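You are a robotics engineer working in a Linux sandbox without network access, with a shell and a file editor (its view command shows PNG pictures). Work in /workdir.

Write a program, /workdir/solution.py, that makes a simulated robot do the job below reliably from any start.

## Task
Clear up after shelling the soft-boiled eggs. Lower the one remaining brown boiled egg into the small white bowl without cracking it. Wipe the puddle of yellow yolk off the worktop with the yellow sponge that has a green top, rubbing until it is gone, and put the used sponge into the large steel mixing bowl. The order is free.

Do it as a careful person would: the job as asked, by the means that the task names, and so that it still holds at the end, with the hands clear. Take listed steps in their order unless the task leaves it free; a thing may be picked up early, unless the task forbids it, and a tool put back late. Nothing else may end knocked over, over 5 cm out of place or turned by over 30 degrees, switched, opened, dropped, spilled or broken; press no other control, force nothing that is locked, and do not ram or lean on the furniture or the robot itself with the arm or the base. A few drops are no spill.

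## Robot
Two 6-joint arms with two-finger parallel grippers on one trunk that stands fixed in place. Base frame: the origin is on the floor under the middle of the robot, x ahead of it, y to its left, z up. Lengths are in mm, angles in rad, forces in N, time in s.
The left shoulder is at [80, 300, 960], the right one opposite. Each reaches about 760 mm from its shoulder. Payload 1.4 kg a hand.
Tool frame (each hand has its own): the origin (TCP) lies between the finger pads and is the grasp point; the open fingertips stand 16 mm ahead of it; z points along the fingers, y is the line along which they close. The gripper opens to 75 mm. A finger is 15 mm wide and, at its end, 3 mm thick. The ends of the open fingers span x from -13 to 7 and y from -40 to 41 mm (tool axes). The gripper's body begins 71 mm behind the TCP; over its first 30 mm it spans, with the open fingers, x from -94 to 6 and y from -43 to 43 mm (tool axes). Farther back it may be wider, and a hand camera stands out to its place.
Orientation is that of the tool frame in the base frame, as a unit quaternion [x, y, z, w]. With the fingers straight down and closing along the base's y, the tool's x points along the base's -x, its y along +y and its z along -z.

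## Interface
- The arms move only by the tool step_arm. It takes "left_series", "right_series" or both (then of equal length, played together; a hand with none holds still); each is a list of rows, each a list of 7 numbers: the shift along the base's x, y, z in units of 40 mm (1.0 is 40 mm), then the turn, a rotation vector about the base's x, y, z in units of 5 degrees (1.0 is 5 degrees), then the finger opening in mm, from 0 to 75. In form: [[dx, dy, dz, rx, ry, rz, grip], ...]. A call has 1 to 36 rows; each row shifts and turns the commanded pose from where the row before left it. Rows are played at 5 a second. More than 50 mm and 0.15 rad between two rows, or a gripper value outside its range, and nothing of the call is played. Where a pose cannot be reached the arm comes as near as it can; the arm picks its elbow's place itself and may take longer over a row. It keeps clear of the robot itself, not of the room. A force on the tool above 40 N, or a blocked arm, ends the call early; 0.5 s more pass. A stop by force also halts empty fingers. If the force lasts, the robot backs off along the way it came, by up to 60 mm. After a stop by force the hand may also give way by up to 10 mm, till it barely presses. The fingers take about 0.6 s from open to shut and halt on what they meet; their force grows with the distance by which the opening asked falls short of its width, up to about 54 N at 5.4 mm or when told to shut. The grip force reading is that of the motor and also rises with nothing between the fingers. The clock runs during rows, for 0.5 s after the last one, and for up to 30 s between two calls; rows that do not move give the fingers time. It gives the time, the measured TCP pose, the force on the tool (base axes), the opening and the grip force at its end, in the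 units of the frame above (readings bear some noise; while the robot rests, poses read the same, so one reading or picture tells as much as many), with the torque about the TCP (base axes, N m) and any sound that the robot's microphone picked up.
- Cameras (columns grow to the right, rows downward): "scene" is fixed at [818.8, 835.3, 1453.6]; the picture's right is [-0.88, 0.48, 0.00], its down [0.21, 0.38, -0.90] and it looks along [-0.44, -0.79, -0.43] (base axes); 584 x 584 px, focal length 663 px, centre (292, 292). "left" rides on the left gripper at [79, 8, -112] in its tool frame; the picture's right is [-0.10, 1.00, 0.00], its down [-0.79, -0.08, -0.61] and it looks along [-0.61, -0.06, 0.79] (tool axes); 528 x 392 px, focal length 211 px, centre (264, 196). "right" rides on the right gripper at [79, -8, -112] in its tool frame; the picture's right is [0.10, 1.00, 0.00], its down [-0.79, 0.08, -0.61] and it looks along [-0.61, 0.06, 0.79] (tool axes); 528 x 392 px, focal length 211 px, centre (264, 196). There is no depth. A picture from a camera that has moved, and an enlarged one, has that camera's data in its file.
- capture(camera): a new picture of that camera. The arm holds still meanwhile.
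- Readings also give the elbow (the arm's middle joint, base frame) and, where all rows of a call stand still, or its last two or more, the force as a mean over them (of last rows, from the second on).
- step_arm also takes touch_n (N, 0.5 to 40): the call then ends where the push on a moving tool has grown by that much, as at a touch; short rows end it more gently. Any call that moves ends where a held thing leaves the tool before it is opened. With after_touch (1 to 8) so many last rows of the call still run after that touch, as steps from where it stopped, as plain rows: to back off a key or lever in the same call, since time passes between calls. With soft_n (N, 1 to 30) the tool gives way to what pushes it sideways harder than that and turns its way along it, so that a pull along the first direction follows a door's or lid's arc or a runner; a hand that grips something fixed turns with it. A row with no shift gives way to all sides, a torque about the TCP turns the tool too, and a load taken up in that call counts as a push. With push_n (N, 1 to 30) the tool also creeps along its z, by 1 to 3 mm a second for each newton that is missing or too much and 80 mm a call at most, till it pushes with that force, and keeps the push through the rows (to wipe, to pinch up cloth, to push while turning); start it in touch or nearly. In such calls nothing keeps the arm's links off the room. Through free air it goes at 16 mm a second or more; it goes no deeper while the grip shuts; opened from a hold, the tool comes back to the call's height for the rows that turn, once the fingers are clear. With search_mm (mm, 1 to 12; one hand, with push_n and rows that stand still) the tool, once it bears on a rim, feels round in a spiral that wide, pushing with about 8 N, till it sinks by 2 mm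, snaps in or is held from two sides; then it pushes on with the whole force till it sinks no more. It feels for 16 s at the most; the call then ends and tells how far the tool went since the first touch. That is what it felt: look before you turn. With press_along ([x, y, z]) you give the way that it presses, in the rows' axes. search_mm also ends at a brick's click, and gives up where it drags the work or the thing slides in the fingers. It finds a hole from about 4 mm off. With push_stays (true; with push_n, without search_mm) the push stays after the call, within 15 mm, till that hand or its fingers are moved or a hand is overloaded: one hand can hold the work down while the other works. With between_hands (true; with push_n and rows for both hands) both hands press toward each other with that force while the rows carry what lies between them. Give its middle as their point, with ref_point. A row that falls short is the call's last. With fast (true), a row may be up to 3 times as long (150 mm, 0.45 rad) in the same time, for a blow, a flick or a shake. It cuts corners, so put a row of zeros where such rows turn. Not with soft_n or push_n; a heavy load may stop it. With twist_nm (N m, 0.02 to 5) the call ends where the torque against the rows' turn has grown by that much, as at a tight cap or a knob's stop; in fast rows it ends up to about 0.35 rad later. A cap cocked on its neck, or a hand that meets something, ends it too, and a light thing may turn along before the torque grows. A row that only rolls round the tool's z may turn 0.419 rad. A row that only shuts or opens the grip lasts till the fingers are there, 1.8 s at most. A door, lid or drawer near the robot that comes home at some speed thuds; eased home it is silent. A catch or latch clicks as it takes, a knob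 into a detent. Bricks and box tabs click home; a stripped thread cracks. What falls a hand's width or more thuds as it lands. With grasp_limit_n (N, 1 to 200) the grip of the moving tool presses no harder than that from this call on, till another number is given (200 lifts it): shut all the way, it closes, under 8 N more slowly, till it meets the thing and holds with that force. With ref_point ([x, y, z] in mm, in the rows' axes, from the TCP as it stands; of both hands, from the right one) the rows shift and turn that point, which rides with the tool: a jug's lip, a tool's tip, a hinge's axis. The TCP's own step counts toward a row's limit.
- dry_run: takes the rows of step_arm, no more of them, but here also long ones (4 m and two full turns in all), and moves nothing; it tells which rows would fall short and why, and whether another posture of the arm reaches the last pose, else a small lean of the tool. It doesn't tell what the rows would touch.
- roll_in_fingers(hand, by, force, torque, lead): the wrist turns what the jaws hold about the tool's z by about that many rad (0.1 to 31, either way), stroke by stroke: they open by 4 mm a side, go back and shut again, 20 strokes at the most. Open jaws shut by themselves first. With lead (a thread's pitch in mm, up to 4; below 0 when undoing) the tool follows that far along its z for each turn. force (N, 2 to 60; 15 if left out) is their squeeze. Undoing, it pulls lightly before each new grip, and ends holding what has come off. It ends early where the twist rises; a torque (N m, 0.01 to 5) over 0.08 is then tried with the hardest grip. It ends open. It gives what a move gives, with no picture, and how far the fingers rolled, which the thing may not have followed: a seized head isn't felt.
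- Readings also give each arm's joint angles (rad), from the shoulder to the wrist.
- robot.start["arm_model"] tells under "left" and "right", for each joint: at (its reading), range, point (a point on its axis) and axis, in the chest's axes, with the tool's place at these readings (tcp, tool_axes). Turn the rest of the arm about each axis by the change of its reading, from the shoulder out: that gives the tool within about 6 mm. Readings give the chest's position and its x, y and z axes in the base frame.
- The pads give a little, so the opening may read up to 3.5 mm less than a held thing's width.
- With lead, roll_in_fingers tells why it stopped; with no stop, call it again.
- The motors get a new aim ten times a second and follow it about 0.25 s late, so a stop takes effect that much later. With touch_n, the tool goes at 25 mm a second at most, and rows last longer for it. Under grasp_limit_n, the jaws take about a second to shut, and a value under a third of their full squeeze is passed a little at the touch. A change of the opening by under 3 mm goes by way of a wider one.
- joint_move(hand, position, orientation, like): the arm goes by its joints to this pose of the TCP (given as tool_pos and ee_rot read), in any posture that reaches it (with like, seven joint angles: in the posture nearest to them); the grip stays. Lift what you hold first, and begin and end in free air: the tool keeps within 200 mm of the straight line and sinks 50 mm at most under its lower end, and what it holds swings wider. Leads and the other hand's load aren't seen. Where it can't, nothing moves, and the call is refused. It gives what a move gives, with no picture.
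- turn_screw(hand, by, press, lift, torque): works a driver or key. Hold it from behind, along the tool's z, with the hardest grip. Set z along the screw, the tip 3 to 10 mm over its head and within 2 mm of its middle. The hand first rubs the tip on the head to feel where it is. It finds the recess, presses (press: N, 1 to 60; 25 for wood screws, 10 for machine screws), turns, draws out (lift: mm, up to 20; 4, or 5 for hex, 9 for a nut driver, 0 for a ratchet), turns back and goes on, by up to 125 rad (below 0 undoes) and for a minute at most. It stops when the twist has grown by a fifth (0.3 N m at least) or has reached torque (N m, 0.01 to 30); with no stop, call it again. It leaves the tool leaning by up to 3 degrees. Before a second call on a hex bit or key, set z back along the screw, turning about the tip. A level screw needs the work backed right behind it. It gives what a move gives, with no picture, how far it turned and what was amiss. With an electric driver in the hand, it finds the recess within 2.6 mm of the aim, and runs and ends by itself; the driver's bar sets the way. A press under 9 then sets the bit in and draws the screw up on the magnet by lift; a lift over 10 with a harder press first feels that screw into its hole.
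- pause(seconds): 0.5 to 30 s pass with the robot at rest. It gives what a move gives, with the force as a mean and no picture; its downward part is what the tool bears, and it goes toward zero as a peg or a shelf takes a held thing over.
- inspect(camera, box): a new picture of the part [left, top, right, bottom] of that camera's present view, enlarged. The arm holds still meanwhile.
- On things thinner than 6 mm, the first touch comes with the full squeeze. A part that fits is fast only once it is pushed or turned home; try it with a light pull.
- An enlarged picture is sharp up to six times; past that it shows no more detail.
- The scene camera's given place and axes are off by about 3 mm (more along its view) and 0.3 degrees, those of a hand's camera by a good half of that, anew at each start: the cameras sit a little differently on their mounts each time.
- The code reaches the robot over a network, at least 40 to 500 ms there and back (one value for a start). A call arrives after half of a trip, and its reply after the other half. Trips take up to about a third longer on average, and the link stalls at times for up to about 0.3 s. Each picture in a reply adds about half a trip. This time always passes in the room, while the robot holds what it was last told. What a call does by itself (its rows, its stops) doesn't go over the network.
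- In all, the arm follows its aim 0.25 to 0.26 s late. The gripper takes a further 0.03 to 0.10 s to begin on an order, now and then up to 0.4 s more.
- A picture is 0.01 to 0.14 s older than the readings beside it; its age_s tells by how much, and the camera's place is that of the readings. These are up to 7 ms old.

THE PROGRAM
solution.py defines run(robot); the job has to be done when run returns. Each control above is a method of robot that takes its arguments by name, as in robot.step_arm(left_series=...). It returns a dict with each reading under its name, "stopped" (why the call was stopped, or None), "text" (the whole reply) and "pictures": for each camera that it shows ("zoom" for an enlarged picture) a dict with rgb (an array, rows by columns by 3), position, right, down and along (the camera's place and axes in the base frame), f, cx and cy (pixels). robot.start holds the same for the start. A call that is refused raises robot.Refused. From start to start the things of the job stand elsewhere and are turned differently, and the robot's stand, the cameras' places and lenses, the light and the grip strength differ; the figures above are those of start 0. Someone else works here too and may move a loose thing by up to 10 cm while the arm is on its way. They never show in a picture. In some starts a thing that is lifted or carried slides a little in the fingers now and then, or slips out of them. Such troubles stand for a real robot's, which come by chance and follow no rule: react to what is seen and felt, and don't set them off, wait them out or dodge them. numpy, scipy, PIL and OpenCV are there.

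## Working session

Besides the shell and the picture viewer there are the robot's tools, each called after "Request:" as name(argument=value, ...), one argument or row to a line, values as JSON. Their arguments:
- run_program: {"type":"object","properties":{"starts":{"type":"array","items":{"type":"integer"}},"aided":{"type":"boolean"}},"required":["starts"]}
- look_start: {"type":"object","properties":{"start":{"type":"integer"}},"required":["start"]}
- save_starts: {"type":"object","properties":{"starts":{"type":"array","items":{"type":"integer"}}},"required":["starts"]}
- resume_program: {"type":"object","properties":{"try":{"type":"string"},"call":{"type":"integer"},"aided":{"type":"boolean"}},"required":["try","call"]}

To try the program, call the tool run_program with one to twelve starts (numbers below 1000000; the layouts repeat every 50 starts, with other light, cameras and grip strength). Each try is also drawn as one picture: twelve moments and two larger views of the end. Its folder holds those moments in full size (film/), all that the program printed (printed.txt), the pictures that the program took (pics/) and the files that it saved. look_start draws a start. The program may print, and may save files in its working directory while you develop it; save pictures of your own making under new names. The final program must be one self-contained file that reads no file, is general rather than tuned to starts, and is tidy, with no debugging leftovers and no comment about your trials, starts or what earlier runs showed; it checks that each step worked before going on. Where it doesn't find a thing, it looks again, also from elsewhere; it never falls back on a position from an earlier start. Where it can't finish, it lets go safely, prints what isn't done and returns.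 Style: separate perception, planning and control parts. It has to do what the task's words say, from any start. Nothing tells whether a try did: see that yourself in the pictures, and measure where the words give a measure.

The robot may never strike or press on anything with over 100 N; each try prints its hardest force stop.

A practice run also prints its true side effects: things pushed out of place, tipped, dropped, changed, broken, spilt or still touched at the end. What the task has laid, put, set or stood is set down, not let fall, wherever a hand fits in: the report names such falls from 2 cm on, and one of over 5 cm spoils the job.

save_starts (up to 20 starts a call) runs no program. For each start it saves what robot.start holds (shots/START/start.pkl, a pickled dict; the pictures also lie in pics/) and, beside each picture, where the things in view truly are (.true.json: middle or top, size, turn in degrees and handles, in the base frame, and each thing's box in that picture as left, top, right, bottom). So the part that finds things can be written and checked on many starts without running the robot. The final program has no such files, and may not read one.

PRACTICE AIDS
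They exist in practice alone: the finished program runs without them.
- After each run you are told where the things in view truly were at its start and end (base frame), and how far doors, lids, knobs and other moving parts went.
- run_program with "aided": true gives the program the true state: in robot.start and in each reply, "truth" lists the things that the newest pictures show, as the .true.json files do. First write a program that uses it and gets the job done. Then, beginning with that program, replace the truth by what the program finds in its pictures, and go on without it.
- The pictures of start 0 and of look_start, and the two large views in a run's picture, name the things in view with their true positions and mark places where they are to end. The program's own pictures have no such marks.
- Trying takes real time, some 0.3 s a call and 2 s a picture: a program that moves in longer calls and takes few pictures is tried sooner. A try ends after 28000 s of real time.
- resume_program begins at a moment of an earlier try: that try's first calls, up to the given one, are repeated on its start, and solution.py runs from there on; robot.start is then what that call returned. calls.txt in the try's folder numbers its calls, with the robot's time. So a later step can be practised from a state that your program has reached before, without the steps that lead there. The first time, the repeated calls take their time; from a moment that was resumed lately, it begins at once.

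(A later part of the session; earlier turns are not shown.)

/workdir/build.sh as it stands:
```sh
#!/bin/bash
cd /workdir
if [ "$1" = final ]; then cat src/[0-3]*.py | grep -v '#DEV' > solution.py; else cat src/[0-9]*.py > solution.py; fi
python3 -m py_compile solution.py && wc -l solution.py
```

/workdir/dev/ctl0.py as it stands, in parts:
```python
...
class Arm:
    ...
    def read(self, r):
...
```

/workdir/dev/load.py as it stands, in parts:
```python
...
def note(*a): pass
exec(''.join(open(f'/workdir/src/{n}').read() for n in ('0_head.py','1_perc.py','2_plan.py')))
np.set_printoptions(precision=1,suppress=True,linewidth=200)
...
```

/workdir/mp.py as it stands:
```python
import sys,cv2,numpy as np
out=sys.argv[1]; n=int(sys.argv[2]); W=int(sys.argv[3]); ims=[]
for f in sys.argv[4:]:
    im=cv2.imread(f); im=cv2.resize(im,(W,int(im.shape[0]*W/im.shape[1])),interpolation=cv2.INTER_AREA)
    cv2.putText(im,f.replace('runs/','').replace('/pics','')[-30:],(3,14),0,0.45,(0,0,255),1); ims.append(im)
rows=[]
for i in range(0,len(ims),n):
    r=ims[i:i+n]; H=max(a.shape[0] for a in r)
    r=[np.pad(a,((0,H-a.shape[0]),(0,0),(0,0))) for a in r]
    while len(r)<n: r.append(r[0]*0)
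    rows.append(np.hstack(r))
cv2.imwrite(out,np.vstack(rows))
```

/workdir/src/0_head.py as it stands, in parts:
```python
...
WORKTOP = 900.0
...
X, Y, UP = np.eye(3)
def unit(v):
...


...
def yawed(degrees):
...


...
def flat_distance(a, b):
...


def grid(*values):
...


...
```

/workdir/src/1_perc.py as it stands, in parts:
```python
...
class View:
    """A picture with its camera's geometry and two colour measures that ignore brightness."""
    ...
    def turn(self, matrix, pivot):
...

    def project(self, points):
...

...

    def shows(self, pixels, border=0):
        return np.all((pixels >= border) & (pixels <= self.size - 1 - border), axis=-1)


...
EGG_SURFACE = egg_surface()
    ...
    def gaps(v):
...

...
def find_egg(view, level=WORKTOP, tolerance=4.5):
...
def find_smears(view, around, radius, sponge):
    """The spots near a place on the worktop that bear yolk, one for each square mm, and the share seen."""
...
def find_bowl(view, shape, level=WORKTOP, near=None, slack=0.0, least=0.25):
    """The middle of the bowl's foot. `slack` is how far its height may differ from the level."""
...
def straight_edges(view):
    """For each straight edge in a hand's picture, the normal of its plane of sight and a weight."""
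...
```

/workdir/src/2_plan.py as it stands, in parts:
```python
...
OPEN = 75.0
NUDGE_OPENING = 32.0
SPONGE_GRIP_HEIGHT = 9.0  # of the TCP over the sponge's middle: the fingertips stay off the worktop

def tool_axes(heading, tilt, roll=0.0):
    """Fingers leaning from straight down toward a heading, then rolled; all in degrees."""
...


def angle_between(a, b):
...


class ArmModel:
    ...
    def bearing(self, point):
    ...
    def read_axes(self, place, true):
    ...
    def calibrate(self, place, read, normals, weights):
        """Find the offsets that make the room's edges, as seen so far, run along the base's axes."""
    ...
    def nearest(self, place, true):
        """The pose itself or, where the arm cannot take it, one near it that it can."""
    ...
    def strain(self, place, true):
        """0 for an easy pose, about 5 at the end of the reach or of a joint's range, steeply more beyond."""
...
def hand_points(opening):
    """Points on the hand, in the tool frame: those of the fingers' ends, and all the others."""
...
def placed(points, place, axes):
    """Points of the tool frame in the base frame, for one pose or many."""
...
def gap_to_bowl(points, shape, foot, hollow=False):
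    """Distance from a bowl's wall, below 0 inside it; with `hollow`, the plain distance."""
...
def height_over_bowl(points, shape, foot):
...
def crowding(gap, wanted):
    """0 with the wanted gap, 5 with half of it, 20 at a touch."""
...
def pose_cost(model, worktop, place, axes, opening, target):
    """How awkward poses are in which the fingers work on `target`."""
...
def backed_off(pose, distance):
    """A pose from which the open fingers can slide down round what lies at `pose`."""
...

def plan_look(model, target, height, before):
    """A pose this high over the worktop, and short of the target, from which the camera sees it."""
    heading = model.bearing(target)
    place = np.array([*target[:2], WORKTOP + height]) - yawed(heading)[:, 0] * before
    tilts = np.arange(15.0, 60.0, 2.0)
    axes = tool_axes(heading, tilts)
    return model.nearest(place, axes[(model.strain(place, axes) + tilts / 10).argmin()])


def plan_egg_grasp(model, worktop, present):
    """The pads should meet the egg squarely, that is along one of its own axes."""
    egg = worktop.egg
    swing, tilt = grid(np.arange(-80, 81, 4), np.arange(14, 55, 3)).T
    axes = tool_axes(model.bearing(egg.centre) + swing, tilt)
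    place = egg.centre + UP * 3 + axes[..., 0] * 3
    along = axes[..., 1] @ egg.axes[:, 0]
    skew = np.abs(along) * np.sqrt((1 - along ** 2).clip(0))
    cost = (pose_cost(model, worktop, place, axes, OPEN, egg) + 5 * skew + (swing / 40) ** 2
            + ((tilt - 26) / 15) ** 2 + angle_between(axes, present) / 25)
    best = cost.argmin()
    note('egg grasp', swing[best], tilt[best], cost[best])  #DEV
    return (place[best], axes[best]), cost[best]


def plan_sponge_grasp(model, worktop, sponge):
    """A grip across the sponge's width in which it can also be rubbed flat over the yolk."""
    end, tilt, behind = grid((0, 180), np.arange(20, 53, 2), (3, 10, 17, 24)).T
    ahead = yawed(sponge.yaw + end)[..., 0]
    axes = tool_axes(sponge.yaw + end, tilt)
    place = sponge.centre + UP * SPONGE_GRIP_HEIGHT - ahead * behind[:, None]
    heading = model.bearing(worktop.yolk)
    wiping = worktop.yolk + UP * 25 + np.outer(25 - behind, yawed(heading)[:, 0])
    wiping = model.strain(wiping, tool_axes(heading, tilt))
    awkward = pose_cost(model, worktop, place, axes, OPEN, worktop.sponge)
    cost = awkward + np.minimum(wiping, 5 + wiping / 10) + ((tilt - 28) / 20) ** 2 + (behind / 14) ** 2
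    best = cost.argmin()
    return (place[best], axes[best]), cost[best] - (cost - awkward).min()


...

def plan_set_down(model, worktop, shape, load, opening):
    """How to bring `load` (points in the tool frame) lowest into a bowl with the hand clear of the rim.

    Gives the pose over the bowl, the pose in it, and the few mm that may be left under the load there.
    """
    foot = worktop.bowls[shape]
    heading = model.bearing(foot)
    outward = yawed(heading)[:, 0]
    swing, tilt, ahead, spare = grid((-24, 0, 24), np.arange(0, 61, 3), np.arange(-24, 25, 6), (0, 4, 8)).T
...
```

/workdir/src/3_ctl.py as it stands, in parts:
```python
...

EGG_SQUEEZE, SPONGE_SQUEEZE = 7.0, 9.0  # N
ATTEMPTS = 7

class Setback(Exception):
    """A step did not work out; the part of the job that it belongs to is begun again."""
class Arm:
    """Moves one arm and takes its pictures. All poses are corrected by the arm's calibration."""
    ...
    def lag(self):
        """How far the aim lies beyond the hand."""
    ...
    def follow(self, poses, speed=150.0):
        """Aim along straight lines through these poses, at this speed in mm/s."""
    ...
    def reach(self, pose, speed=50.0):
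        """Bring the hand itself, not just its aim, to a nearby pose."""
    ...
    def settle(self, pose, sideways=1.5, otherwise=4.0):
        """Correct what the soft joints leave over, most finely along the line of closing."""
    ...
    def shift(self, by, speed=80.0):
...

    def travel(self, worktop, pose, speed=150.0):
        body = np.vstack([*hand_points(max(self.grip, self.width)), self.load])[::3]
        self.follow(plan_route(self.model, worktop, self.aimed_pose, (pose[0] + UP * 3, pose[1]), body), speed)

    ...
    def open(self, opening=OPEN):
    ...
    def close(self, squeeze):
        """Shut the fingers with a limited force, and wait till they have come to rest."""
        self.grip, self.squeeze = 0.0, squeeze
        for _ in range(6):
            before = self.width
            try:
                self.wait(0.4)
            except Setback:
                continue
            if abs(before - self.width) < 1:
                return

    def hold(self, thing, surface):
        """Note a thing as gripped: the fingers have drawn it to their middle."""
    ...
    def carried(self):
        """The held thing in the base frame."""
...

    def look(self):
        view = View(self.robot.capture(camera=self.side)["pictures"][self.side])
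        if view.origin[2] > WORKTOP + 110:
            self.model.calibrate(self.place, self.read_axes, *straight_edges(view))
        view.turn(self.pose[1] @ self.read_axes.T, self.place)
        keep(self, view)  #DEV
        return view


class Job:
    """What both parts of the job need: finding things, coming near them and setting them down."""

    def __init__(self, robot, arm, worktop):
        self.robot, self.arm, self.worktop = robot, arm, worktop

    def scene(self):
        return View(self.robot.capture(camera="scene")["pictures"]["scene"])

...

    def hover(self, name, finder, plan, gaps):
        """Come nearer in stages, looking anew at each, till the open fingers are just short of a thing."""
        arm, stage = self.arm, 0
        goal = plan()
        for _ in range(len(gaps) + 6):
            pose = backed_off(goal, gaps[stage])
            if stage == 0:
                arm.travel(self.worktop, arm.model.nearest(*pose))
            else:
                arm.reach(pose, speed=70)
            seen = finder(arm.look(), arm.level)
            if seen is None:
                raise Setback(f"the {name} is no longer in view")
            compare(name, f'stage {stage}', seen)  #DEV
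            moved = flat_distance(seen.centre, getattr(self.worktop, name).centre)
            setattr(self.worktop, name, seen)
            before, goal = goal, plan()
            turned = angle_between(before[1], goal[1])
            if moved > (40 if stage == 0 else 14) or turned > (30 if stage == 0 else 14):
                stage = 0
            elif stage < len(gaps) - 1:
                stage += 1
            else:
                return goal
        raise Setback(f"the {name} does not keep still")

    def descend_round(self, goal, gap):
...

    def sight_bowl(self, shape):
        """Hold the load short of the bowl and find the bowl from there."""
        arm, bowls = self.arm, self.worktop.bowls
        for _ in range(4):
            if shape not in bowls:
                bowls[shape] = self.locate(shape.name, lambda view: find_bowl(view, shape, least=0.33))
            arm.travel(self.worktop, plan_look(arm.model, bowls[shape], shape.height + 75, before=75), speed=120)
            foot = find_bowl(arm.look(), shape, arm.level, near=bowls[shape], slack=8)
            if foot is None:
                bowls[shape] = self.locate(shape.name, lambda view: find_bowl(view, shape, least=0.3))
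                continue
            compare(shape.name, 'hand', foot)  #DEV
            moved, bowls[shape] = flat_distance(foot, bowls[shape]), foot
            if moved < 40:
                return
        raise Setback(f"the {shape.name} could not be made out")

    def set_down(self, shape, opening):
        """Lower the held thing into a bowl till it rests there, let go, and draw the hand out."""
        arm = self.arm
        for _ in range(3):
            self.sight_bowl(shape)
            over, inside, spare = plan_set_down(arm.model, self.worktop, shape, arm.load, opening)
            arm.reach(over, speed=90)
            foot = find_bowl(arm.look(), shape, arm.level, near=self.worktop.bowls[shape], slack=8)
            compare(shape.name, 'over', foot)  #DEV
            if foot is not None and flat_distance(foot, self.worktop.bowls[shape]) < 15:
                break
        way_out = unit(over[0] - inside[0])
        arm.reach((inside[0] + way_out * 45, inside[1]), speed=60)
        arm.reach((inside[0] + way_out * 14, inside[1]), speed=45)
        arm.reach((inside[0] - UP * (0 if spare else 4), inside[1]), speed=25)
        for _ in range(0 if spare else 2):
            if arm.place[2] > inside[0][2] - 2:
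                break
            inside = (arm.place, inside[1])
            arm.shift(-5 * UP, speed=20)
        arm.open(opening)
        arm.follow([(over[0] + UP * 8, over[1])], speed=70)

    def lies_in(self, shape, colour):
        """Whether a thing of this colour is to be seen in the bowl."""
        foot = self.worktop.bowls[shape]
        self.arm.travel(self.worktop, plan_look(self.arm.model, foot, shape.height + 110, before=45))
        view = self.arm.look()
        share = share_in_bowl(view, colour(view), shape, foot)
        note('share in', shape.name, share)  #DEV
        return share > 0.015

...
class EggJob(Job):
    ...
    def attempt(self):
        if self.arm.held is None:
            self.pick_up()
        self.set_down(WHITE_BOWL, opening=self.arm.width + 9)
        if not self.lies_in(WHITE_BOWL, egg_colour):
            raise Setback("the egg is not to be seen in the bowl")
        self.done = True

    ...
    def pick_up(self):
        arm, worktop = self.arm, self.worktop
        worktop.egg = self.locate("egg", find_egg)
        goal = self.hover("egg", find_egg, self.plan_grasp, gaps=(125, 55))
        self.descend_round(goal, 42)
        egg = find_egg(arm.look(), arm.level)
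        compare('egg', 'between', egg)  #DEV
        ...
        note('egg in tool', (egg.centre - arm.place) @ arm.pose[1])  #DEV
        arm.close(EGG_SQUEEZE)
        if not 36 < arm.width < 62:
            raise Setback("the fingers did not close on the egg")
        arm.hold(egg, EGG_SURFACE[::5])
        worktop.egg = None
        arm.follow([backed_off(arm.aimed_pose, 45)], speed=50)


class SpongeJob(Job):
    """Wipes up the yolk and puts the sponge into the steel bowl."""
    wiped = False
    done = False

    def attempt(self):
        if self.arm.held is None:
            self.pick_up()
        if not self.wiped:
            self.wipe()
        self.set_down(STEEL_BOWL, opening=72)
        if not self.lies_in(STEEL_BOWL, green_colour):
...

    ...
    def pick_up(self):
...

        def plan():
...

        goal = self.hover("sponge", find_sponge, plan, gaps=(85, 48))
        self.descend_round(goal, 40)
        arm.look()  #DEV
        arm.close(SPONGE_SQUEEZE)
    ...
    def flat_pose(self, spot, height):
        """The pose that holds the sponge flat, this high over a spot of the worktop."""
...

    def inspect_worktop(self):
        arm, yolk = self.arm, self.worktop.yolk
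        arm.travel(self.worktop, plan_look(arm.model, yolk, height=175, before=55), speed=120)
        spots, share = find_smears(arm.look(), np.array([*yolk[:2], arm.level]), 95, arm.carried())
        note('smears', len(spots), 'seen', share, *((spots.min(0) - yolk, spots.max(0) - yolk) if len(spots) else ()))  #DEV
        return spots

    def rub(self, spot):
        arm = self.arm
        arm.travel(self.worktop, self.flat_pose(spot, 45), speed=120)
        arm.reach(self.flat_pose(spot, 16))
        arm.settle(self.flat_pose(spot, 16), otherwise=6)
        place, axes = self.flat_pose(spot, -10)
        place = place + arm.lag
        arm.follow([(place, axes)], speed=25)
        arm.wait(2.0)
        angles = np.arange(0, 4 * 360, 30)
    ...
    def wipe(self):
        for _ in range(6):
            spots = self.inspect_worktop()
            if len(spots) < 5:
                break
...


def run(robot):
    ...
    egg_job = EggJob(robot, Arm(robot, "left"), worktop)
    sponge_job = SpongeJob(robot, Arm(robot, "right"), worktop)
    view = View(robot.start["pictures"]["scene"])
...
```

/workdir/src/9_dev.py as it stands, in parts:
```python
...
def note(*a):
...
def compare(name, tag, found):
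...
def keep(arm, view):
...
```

```bash
cd /workdir && cat > dev/ed.py <<'E'
def sub(f, a, b):
    f='/workdir/src/'+f; s=open(f).read(); assert s.count(a)==1,(f,s.count(a),a); open(f,'w').write(s.replace(a,b))
def between(f, a, b, new):
    f='/workdir/src/'+f; s=open(f).read(); assert s.count(a)==1,(f,s.count(a),a); i=s.index(a); j=s.index(b,i+1) if b else len(s); open(f,'w').write(s[:i]+new+s[j:])
H,PE,PL,C,DV='0_head.py','1_perc.py','2_plan.py','3_ctl.py','9_dev.py'
E
cat > tmp/e.py <<'E'
exec(open('/workdir/dev/ed.py').read())
sub(PL,'SPONGE_GRIP_HEIGHT =','EGG_IN_TOOL = np.array([-1.0, 0.0, 6.5])  # near the fingertips, so that the egg meets the bowl before they do\nSPONGE_GRIP_HEIGHT =')
between(PL,'def plan_look','def plan_sponge_grasp','''def plan_look(model, target, height, before):
    """A pose this high over the worktop, and short of the target, with the fingers pointing at it."""
    heading = model.bearing(target)
    place = np.array([*target[:2], WORKTOP + height]) - yawed(heading)[:, 0] * before
    tilts = np.arange(14.0, 60.0, 2.0)
    axes = tool_axes(heading, tilts)
    cost = model.strain(place, axes) + np.abs(tilts - 0.85 * math.degrees(math.atan2(before, height))) / 10
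    return model.nearest(place, axes[cost.argmin()])


def plan_egg_grasp(model, worktop, present):
    """A grip as nearly across the egg as the reach allows: narrow fingers fit best into the bowl."""
    egg = worktop.egg
    swing, tilt = grid(np.arange(-80, 81, 4), np.arange(14, 55, 3)).T
    axes = tool_axes(model.bearing(egg.centre) + swing, tilt)
    place = egg.centre - axes @ EGG_IN_TOOL
    lengthwise = axes[..., 1] @ egg.axes[:, 0]
    cost = (pose_cost(model, worktop, place, axes, OPEN, egg) + 8 * lengthwise ** 2 + (swing / 45) ** 2
            + ((tilt - 26) / 15) ** 2 + angle_between(axes, present) / 60)
    best = cost.argmin()
    note('egg grasp', swing[best], tilt[best], cost[best])  #DEV
    return (place[best], axes[best]), cost[best]


''')
between(PL,'def plan_set_down',None,'''def plan_set_down(model, worktop, shape, load, opening, fragility):
    """How to bring `load` (points in the tool frame) lowest into a bowl with the hand clear of the rim.

    `fragility` weighs each mm that the load would sink when let go. Gives the pose over the bowl
    and the pose in it.
    """
    foot = worktop.bowls[shape]
    heading = model.bearing(foot)
    outward = yawed(heading)[:, 0]
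    tips, rest = hand_points(opening)
    swing, tilt, ahead = grid((-24, 0, 24), np.arange(0, 61, 2), np.arange(-24, 25, 4)).T
    axes = tool_axes(heading + swing, tilt)
    place = foot + np.outer(ahead, outward) - axes @ load.mean(axis=0)
    place[:, 2] -= np.minimum(*(height_over_bowl(placed(points, place, axes), shape, foot).min(axis=-1) - margin
                                for points, margin in ((load, 0), (tips, 7))))
    heights = placed(load, place, axes)[..., 2]
    over = place + np.outer(foot[2] + shape.height + 28 - heights.min(axis=-1), UP - 0.1 * outward)
    middle = heights.mean(axis=-1)
    cost = (model.strain(place, axes) + 0.2 * model.strain(over - 15 * outward, axes)
            + ((middle - middle.min()) * fragility) ** 2 + (swing / 20) ** 2 + (ahead * fragility / 3) ** 2)
    likely = np.argsort(cost)[:400]
    gap = np.inf
    for share in (0.0, 0.15, 0.3, 0.5, 0.75):
        points = placed(rest, *model.nearest(place[likely] + share * (over - place)[likely], axes[likely]))
        gap = np.minimum(gap, gap_to_bowl(points, shape, foot, hollow=True).min(axis=-1))
        gap = np.minimum(gap, np.minimum(worktop.gap(points, shape), points[..., 2].min(axis=-1) - WORKTOP))
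    choice = (cost[likely] + 1.5 * crowding(gap, 17)).argmin()
    best = likely[choice]
    note('set down', swing[best], tilt[best], 'ahead', ahead[best], 'middle', middle[best], middle.min(), 'gap', gap[choice], 'cost', cost[best])  #DEV
    return model.nearest(over[best], axes[best]), (place[best], axes[best])


''')
sub(C,'''    def travel(self''','''    def touch_down(self, expected):
        """Sink slowly till the hand stays farther behind its aim than the joints' friction explains."""
        down = -UP - 0.25 * yawed(self.model.bearing(self.place))[:, 0]  # under a push the hand strays outward
        for _ in range(8):
            height = self.place[2]
            push = 20.0 if height > expected + 4 else 14.0
            self.shift(down * np.clip(push + self.lag[2], 2, 12), speed=15)
            if height - self.place[2] < 1.0 and self.lag[2] < 2 - push:
                return

    def travel(self''')
sub(C,'''        self.grip, self.squeeze = 0.0, squeeze
''','''        self.shift(0.7 * (2 * UP - self.lag))  # or the hand would creep toward its aim meanwhile
        self.grip, self.squeeze = 0.0, squeeze
''')
between(C,'    def look(self)','class Job','''    def look(self, box=None):
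        """A picture by the hand's camera, or the part of it in `box`, enlarged."""
        if box is not None:
            view = View(self.robot.inspect(camera=self.side, box=box)["pictures"]["zoom"])
        else:
            view = View(self.robot.capture(camera=self.side)["pictures"][self.side])
            if view.origin[2] > WORKTOP + 110:
                self.model.calibrate(self.place, self.read_axes, *straight_edges(view))
        view.turn(self.pose[1] @ self.read_axes.T, self.place)
        keep(self, view)  #DEV
        return view


''')
between(C,'    def hover(','    def sight_bowl','''    def hover(self, name, finder, plan, gaps, sideways):
        """Come nearer in stages, looking anew at each, till the open fingers are in line just over a thing."""
        arm, stage = self.arm, 0
        goal = plan()
        for _ in range(len(gaps) + 9):
            pose = backed_off(goal, gaps[stage])
            if stage == 0:
                arm.travel(self.worktop, arm.model.nearest(*pose))
            else:
                arm.reach(pose, speed=70)
            seen = finder(arm.look(), arm.level)
            if seen is None:
                raise Setback(f"the {name} is no longer in view")
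            compare(name, f'stage {stage}', seen)  #DEV
            moved = flat_distance(seen.centre, getattr(self.worktop, name).centre)
            setattr(self.worktop, name, seen)
            before, goal = goal, plan()
            turned = angle_between(before[1], goal[1])
            if moved > (40 if stage == 0 else 14) or turned > (30 if stage == 0 else 14):
                stage = 0
            elif stage < len(gaps) - 1:
                stage += 1
            elif abs((goal[0] - arm.place) @ goal[1][:, 1]) < sideways:
                return goal
            else:
                sideways += 0.5
        raise Setback(f"the {name} does not keep still")

''')
between(C,'    def set_down(','    def lies_in','''    def set_down(self, shape, opening, fragility):
        """Lower the held thing into a bowl till it rests there, let go, and draw the hand out."""
        arm, bowls = self.arm, self.worktop.bowls
        for _ in range(3):
            self.sight_bowl(shape)
            over, inside = plan_set_down(arm.model, self.worktop, shape, arm.load, opening, fragility)
            arm.reach(over, speed=90)
            foot = find_bowl(arm.look(), shape, arm.level, near=bowls[shape], slack=8)
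            compare(shape.name, 'over', foot)  #DEV
            if foot is not None and flat_distance(foot, bowls[shape]) < 15:
                break
        else:
            raise Setback(f"the {shape.name} is not under the hand")
        place, axes = inside[0] + (foot - bowls[shape]) / 2, inside[1]
        way_out = unit(over[0] - inside[0])
        arm.reach((place + way_out * 45, axes), speed=60)
        arm.reach((place + way_out * 13, axes), speed=40)
        arm.settle((place + way_out * 13, axes), sideways=2.0, otherwise=6.0)
        arm.reach((place, axes), speed=18)
        arm.touch_down(place[2])
        note('down at', arm.place - place)  #DEV
        arm.shift(-0.3 * arm.lag)
        arm.open(opening)
        arm.follow([(place + way_out * 40, axes), (over[0] + UP * 8, over[1])], speed=60)

''')
sub(C,'opening=self.arm.width + 9)','opening=self.arm.width + 9, fragility=0.5)')
sub(C,'opening=72)','opening=74, fragility=0.15)')
between(C,'        goal = self.hover("egg"','        arm.close(EGG_SQUEEZE)','''        goal = self.hover("egg", find_egg, self.plan_grasp, gaps=(125, 48), sideways=4.0)
        arm.reach(backed_off(goal, 2), speed=45)
        for allowance in (2.5, 3.0, 3.5, 4.0, 4.5):
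            egg = find_egg(arm.look(), arm.level)
            compare('egg', 'between', egg)  #DEV
            if egg is None or flat_distance(egg.centre, arm.place) > 25:
                raise Setback("the egg is not between the fingers")
            miss = (egg.centre - arm.place) @ arm.pose[1] - EGG_IN_TOOL
            note('egg in tool', miss + EGG_IN_TOOL)  #DEV
            if np.all(np.abs(miss) < (allowance, 5, allowance)):
                break
            arm.shift(0.8 * arm.pose[1] @ miss, speed=20)
        else:
            raise Setback("the fingers do not come to rest round the egg")
''')
sub(C,'''        arm.hold(egg, EGG_SURFACE[::5])
''','''        egg = find_egg(arm.look(), arm.level) or egg
        note('egg held', (egg.centre - arm.place) @ arm.pose[1])  #DEV
        arm.hold(egg, EGG_SURFACE[::5])
        arm.squeeze = EGG_HOLD
''')
sub(C,'EGG_SQUEEZE, SPONGE_SQUEEZE = 7.0, 9.0','EGG_SQUEEZE, EGG_HOLD, SPONGE_SQUEEZE = 7.0, 14.0, 9.0')
sub(C,'''gaps=(85, 48))
        self.descend_round(goal, 40)
''','''gaps=(85, 42), sideways=1.5)
        arm.reach(goal, speed=45)
        arm.settle(goal, sideways=3.0)
''')
between(C,'    def inspect_worktop','    def rub','''    def inspect_worktop(self):
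        """The spots that still bear yolk, as the idle hand's camera sees them."""
        yolk = self.worktop.yolk
        ring = yolk + yawed(np.arange(0, 360, 15))[:, :, 0] * SPLASH
        if self.box is None:
            self.idle.travel(self.worktop, plan_look(self.idle.model, yolk, height=215, before=230))
            self.box = self.idle.look().box_round(ring)
        spots, share = find_smears(self.idle.look(self.box), yolk, SPLASH, self.arm.carried())
        note('smears', len(spots), 'seen', share, *((spots.min(0) - yolk, spots.max(0) - yolk) if len(spots) else ()))  #DEV
        return spots

    def stand_by(self):
        """Hold the sponge beside the yolk, out of the idle hand's view of it."""
        self.arm.travel(self.worktop, self.flat_pose(self.worktop.yolk - Y * (SPLASH + 50), 45), speed=120)

''')
sub(C,'''            spots = self.inspect_worktop()
''','''            self.stand_by()
            spots = self.inspect_worktop()
''')
sub(C,'''    wiped = False
    done = False
''','''    wiped = False
    done = False

    def __init__(self, robot, arm, worktop, idle):
        super().__init__(robot, arm, worktop)
        self.idle = idle
        self.box = None
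''')
sub(C,'Arm(robot, "right"), worktop)','Arm(robot, "right"), worktop, idle=egg_job.arm)')
sub(C,'ATTEMPTS = 7','SPLASH = 100.0  # how far round the puddle yolk is looked for\nATTEMPTS = 7')
sub(PE,'''    def shows(self''','''    def box_round(self, points):
        """Left, top, right and bottom of the part of the picture that shows these points."""
        pixels = self.project(points).clip(0, self.size)
        return [int(edge) for edge in (*pixels.min(axis=0), *pixels.max(axis=0))]

    def shows(self''')
E
python3 tmp/e.py && ./build.sh
```

```text
1326 solution.py
```

Request:
run_program(
  starts=[1,0,3,4],
  aided=true,
)

```text
start 1: the program ran to its end; ended at 244 s after 122 calls; force stops 0; side effects: none; picture: runs/010_start1/film.png
truly, at the start (base frame, mm): boiled egg middle [560.0, 187.0, 920.0], turned -70.0 degrees; cereal bowl middle [609.0, 382.0, 934.0], turned 4.0 degrees; sponge middle [608.0, -102.0, 916.0]; steel mixing bowl middle [560.0, -372.0, 950.0], turned -60.0 degrees; back left burner knob middle [769.0, 147.0, 916.0], turned to 0.0 degrees (shut 0.0, open 150.0); front left burner knob middle [769.0, 81.0, 916.0], turned to 0.0 degrees (shut 0.0, open 150.0); top narrow unit drawer middle [790.0, 475.0, 778.0], slid to 0.0 (shut 0.0, open 660.0)
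truly, at the end (base frame, mm): boiled egg middle [617.0, 387.0, 928.0], turned -4.0 degrees; cereal bowl middle [609.0, 382.0, 934.0], turned 4.0 degrees; sponge middle [553.0, -371.0, 925.0]; steel mixing bowl middle [560.0, -372.0, 950.0], turned -60.0 degrees
truly, parts that move: back left burner knob turns from 0 (shut) to 150 (open) degrees: 0 at the start, 0 to 0 on the way, 0 at the end; front left burner knob turns from 0 (shut) to 150 (open) degrees: 0 at the start, 0 to 0 on the way, 0 at the end; top narrow unit drawer slides from 0 (shut) to 660 (open) mm: 0 at the start, 0 to 0 on the way, 0 at the end; middle burner knob turns from 0 (shut) to 150 (open) degrees: 0 at the start, 0 to 0 on the way, 0 at the end; front right burner knob turns from 0 (shut) to 150 (open) degrees: 0 at the start, 0 to 0 on the way, 0 at the end; back right burner knob turns from 0 (shut) to 150 (open) degrees: 0 at the start, 0 to 0 on the way, 0 at the end; top wide unit pan drawer slides from 0 (shut) to 660 (open) mm: 0 at the start, 0 to 0 on the way, 0 at the end; second narrow unit drawer slides from 0 (shut) to 660 (open) mm: 0 at the start, 0 to 0 on the way, 0 at the end
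RESULT True True True

start 0: the program ran to its end; ended at 226 s after 127 calls; force stops 0; side effects: none; picture: runs/010_start0/film.png
truly, at the start (base frame, mm): boiled egg middle [460.0, 237.0, 920.0], turned -70.0 degrees; cereal bowl middle [526.0, 393.0, 934.0], turned -59.0 degrees; sponge middle [472.0, -70.0, 916.0]; steel mixing bowl middle [452.0, -288.0, 950.0], turned 115.0 degrees; back left burner knob middle [669.0, 197.0, 916.0], turned to 0.0 degrees (shut 0.0, open 150.0); front left burner knob middle [669.0, 131.0, 916.0], turned to 0.0 degrees (shut 0.0, open 150.0); middle burner knob middle [669.0, 65.0, 916.0], turned to 0.0 degrees (shut 0.0, open 150.0)
truly, at the end (base frame, mm): boiled egg middle [540.0, 398.0, 928.0], turned 10.0 degrees; cereal bowl middle [526.0, 393.0, 934.0], turned -59.0 degrees; sponge middle [488.0, -341.0, 925.0]; steel mixing bowl middle [493.0, -340.0, 950.0], turned 115.0 degrees
truly, parts that move: back left burner knob turns from 0 (shut) to 150 (open) degrees: 0 at the start, 0 to 0 on the way, 0 at the end; front left burner knob turns from 0 (shut) to 150 (open) degrees: 0 at the start, 0 to 0 on the way, 0 at the end; middle burner knob turns from 0 (shut) to 150 (open) degrees: 0 at the start, 0 to 0 on the way, 0 at the end; front right burner knob turns from 0 (shut) to 150 (open) degrees: 0 at the start, 0 to 0 on the way, 0 at the end; back right burner knob turns from 0 (shut) to 150 (open) degrees: 0 at the start, 0 to 0 on the way, 0 at the end; top wide unit pan drawer slides from 0 (shut) to 660 (open) mm: 0 at the start, 0 to 0 on the way, 0 at the end
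RESULT True True True

start 3: the program ran to its end; ended at 221 s after 118 calls; force stops 0; side effects: none; picture: runs/010_start3/film.png
truly, at the start (base frame, mm): boiled egg middle [460.0, 137.0, 920.0], turned -70.0 degrees; cereal bowl middle [497.0, 347.0, 934.0], turned 81.0 degrees; sponge middle [414.0, -122.0, 916.0]; steel mixing bowl middle [520.0, -311.0, 950.0], turned 7.0 degrees; back right burner knob middle [669.0, -167.0, 916.0], turned to 0.0 degrees (shut 0.0, open 150.0); back left burner knob middle [669.0, 97.0, 916.0], turned to 0.0 degrees (shut 0.0, open 150.0); front right burner knob middle [669.0, -101.0, 916.0], turned to 0.0 degrees (shut 0.0, open 150.0); top narrow unit drawer middle [690.0, 425.0, 778.0], slid to 0.0 (shut 0.0, open 660.0); top wide unit pan drawer middle [686.0, -135.0, 775.0], slid to 0.0 (shut 0.0, open 660.0)
truly, at the end (base frame, mm): boiled egg middle [499.0, 350.0, 928.0], turned -1.0 degrees; cereal bowl middle [497.0, 347.0, 934.0], turned 81.0 degrees; sponge middle [516.0, -312.0, 924.0]; steel mixing bowl middle [520.0, -312.0, 950.0], turned 7.0 degrees
truly, parts that move: back right burner knob turns from 0 (shut) to 150 (open) degrees: 0 at the start, 0 to 0 on the way, 0 at the end; back left burner knob turns from 0 (shut) to 150 (open) degrees: 0 at the start, 0 to 0 on the way, 0 at the end; front right burner knob turns from 0 (shut) to 150 (open) degrees: 0 at the start, 0 to 0 on the way, 0 at the end; top narrow unit drawer slides from 0 (shut) to 660 (open) mm: 0 at the start, 0 to 0 on the way, 0 at the end; top wide unit pan drawer slides from 0 (shut) to 660 (open) mm: 0 at the start, 0 to 0 on the way, 0 at the end; front left burner knob turns from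 0 (shut) to 150 (open) degrees: 0 at the start, 0 to 0 on the way, 0 at the end; middle burner knob turns from 0 (shut) to 150 (open) degrees: 0 at the start, 0 to 0 on the way, 0 at the end; second narrow unit drawer slides from 0 (shut) to 660 (open) mm: 0 at the start, 0 to 0 on the way, 0 at the end
RESULT True True True

start 4: the program ran to its end; ended at 202 s after 119 calls; force stops 0; side effects: none; picture: runs/010_start4/film.png
truly, at the start (base frame, mm): boiled egg middle [460.0, 187.0, 920.0], turned -70.0 degrees; cereal bowl middle [495.0, 392.0, 934.0], turned -72.0 degrees; sponge middle [543.0, -72.0, 916.0]; steel mixing bowl middle [482.0, -379.0, 950.0], turned 68.0 degrees; back right burner knob middle [669.0, -117.0, 916.0], turned to 0.0 degrees (shut 0.0, open 150.0); back left burner knob middle [669.0, 147.0, 916.0], turned to 0.0 degrees (shut 0.0, open 150.0); front right burner knob middle [669.0, -51.0, 916.0], turned to 0.0 degrees (shut 0.0, open 150.0); front left burner knob middle [669.0, 81.0, 916.0], turned to 0.0 degrees (shut 0.0, open 150.0); top wide unit pan drawer middle [686.0, -85.0, 775.0], slid to 0.0 (shut 0.0, open 660.0); top narrow unit drawer middle [690.0, 475.0, 778.0], slid to 0.0 (shut 0.0, open 660.0)
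truly, at the end (base frame, mm): boiled egg middle [504.0, 407.0, 928.0], turned -77.0 degrees; cereal bowl middle [495.0, 392.0, 934.0], turned -73.0 degrees; sponge middle [476.0, -379.0, 925.0]; steel mixing bowl middle [482.0, -379.0, 950.0], turned 68.0 degrees; back left burner knob middle [669.0, 147.0, 916.0], turned to 0.0 degrees (shut 0.0, open 150.0)
truly, parts that move: back right burner knob turns from 0 (shut) to 150 (open) degrees: 0 at the start, 0 to 0 on the way, 0 at the end; back left burner knob turns from 0 (shut) to 150 (open) degrees: 0 at the start, 0 to 0 on the way, 0 at the end; front right burner knob turns from 0 (shut) to 150 (open) degrees: 0 at the start, 0 to 0 on the way, 0 at the end; front left burner knob turns from 0 (shut) to 150 (open) degrees: 0 at the start, 0 to 0 on the way, 0 at the end; top wide unit pan drawer slides from 0 (shut) to 660 (open) mm: 0 at the start, 0 to 0 on the way, 0 at the end; top narrow unit drawer slides from 0 (shut) to 660 (open) mm: 0 at the start, 0 to 0 on the way, 0 at the end; middle burner knob turns from 0 (shut) to 150 (open) degrees: 0 at the start, 0 to 0 on the way, 0 at the end; second narrow unit drawer slides from 0 (shut) to 660 (open) mm: 0 at the start, 0 to 0 on the way, 0 at the end
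RESULT True True True
```

```bash
cd /workdir; for s in 1 0 3 4; do echo == $s; grep -E 'egg grasp|egg in tool|egg held|set down|down at|smears|MOVED|open<set_down|!!|see .* (stage 1|over|hand)' runs/010_start$s/log.txt | cut -c1-170; done; python3 mp.py tmp/a.png 8 240 runs/010_start{1,0,3,4}/pics/*zoom.png
```

```text
== 1
egg grasp -32.00 26.00 1.87
egg grasp -44.00 26.00 1.70
  see egg stage 1 [555.3 191.8 923. ] 110 err [-4.7  4.8  3. ] 0
egg grasp -44.00 26.00 1.45
egg in tool [-1.7 -3.  12.7]
egg in tool [-0.6  0.3  7.6]
egg held [-3.1  0.8  9.1]
  see white bowl hand [607.9 382.5 898.5] err [-1.1  0.5]
set down 0.00 32.00 ahead 4.00 middle 925.98 925.39 gap 15.08 cost 1.39
  see white bowl over [608.3 382.  898.5] err [-0.7  0. ]
down at [3.8 2.  1. ]
47 l wait<open<set_down 2 [607.  382.6 930.7] h8 t33 lag [-3  1 -8] F6 w53.2 0.0 | [617 387 928] y-4  tool [-7  3  8] 
  see sponge stage 1 [611.8 -99.4 917.7] 2 err [3.8 2.6 1.7] 0
  see sponge stage 1 [ 612.2 -100.   918.2] 2 err [4.2 2.  2.2] 0
  see sponge stage 1 [ 611.6 -100.1  918. ] 3 err [3.6 1.9 2. ] 0
smears 2671 seen 1.00 [-32. -30.   0.] [24. 36.  0.]
smears 454 seen 1.00 [-67. -43.   0.] [77. 18.  0.]
smears 533 seen 1.00 [-67. -43.   0.] [73. 17.  0.]
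smears 292 seen 1.00 [-67. -43.   0.] [61. 17.  0.]
smears 171 seen 1.00 [ 29. -43.   0.] [ 61. -14.   0.]
smears 0 seen 1.00
  see steel bowl hand [ 561.1 -372.3  901.1] err [ 1.1 -0.3]
set down 0.00 30.00 ahead -16.00 middle 928.28 924.84 gap 15.87 cost 0.91
  see steel bowl over [ 560.9 -370.7  902. ] err [0.9 1.3]
down at [ 2.5  0.1 -8.7]
235 r wait<open<set_down 2 [ 548.9 -369.8  935.6] h-8 t33 lag [ -9   3 -14] F0 w74.4 0.0 | [ 553 -371  925] y-9 946.0 tool [ 2 -1 11] 
== 0
egg grasp -52.00 20.00 2.94
egg grasp -56.00 20.00 1.96
  see egg stage 1 [460.9 241.3 926.1] 110 err [0.9 4.3 6.1] 0
egg grasp -56.00 20.00 1.90
egg in tool [ 0.8 -1.7 13.5]
egg in tool [-0.6  0.3  7.3]
egg held [-0.2  2.2  7.8]
  see white bowl hand [524.8 397.8 901.2] err [-1.2  4.8]
set down 0.00 28.00 ahead 0.00 middle 928.19 928.19 gap 18.58 cost 0.00
  see white bowl over [525.8 397.3 900.9] err [-0.2  4.3]
down at [6.3 1.6 1.8]
38 l wait<open<set_down 2 [527.8 397.8 936.7] h12 t30 lag [ -6   0 -10] F3 w52.3 0.0 | [540 398 928] y15  tool [-6 -2 14] 
MOVED steel mixing bowl [452.0, -288.0, 950.0] [493.0, -340.0, 950.0]
  see sponge stage 1 [474.5 -66.9 913.7] 22 err [ 2.5  3.1 -2.3] 0
smears 2746 seen 1.00 [-20. -29.   0.] [37. 38.  0.]
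smears 482 seen 1.00 [-57. -16.   0.] [54. 43.  0.]
smears 88 seen 1.00 [-54. -24.   0.] [-25.   4.   0.]
smears 17 seen 1.00 [-39. -36.   0.] [-35. -33.   0.]
smears 38 seen 1.00 [-42. -42.   0.] [-36. -36.   0.]
smears 25 seen 1.00 [-42. -46.   0.] [-38. -41.   0.]
  see steel bowl hand [ 489.4 -338.7  902.2] err [-3.6  1.3]
  see steel bowl hand [ 492.8 -341.3  900.4] err [-0.2 -1.3]
set down 0.00 22.00 ahead -8.00 middle 925.93 924.00 gap 18.78 cost 0.24
  see steel bowl over [ 493.2 -341.8  898.6] err [ 0.2 -1.8]
down at [  0.5  -0.1 -13.9]
220 r wait<open<set_down 2 [ 484.1 -339.8  925.2] h-5 t25 lag [-10  -2 -13] F3 w74.4 0.0 | [ 488 -341  925] y-6 946.0 tool [-4 -1  2] 
== 3
egg grasp -36.00 26.00 2.23
egg grasp -40.00 26.00 1.08
  see egg stage 1 [459.5 139.7 920.8] 109 err [-0.5  2.7  0.8] -1
egg grasp -40.00 26.00 1.01
egg in tool [ 1.7  1.2 13.7]
egg in tool [-0.   0.7  7.9]
egg held [-2.2  0.5  8.7]
  see white bowl hand [497.5 348.  896.7] err [0.5 1. ]
set down 0.00 20.00 ahead 0.00 middle 923.65 923.65 gap 21.98 cost 0.00
  see white bowl over [499.1 346.6 895.8] err [ 2.1 -0.4]
down at [1.3 0.  3. ]
42 l wait<open<set_down 2 [494.3 347.2 933.9] h6 t21 lag [ -2  -1 -11] F2 w52.8 0.1 | [499 350 928] y-1  tool [-2  2  7] 
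  see sponge stage 1 [ 413.7 -127.8  911. ] 6 err [-0.3 -5.8 -5. ] 0
  see sponge stage 1 [ 413.6 -127.5  910.6] 6 err [-0.4 -5.5 -5.4] 0
smears 2970 seen 1.00 [-27. -20.   0.] [41. 56.  0.]
smears 1003 seen 1.00 [  6. -53.   0.] [92. 51.  0.]
smears 230 seen 1.00 [  6. -52.   0.] [68. 13.  0.]
smears 209 seen 1.00 [ 22. -69.   0.] [68.  3.  0.]
smears 27 seen 0.99 [ 65. -54.   0.] [ 70. -50.   0.]
smears 0 seen 0.99
  see steel bowl hand [ 520.  -311.1  896.1] err [0.  0.9]
set down 0.00 24.00 ahead -8.00 middle 921.79 919.61 gap 15.84 cost 0.27
  see steel bowl over [ 519.5 -311.   896.7] err [-0.5  1. ]
down at [ 2.9  0.4 -9.8]
214 r wait<open<set_down 2 [ 507.1 -309.7  918.7] h-1 t25 lag [-4 -2 -6] F2 w74.4 0.1 | [ 516 -312  924] y-1 944.0 tool [-10  -2  -1] 
== 4
egg grasp -44.00 26.00 2.70
egg grasp -48.00 26.00 1.54
  see egg stage 1 [456.8 191.4 926.9] 108 err [-3.2  4.4  6.9] -2
egg grasp -48.00 26.00 1.31
egg in tool [ 1.2 -1.7 12.2]
egg in tool [-0.7 -0.4  7.2]
egg held [-1.4  0.1  8.4]
  see white bowl hand [493.6 393.3 903. ] err [-1.4  1.3]
set down 0.00 28.00 ahead 0.00 middle 930.12 929.98 gap 18.31 cost 0.01
  see white bowl over [495.2 393.7 903. ] err [0.2 1.7]
down at [5.6 1.3 1.2]
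36 l wait<open<set_down 2 [494.8 393.1 936.4] h12 t29 lag [-4  0 -8] F2 w51.5 0.0 | [505 390 929] y64  tool [-5 -5 11] 
  see sponge stage 1 [552.7 -74.2 913. ] 0 err [ 9.7 -2.2 -3. ] 0
  see sponge stage 1 [552.5 -74.1 913.3] 0 err [ 9.5 -2.1 -2.7] 0
smears 2767 seen 1.00 [-34. -38.   0.] [24. 30.  0.]
smears 322 seen 1.00 [-78. -17.   0.] [68. 34.  0.]
smears 243 seen 1.00 [-79. -15.   0.] [-45.  34.   0.]
smears 35 seen 1.00 [-89.   7.   0.] [-60.  24.   0.]
smears 15 seen 1.00 [-70.  14.   0.] [-67.  17.   0.]
smears 0 seen 1.00
  see steel bowl hand [ 488.5 -381.6  893.7] err [ 6.5 -2.6]
set down 0.00 22.00 ahead -8.00 middle 917.66 917.24 gap 17.37 cost 0.16
  see steel bowl over [ 488.  -379.7  894.9] err [ 6.  -0.7]
down at [ 1.   0.3 -6. ]
195 r wait<open<set_down 2 [ 479.  -378.   923.9] h-11 t23 lag [ -5   1 -10] F2 w74.2 0.1 | [ 476 -379  925] y-11 947.0 tool [ 2 -2 -2] 
```

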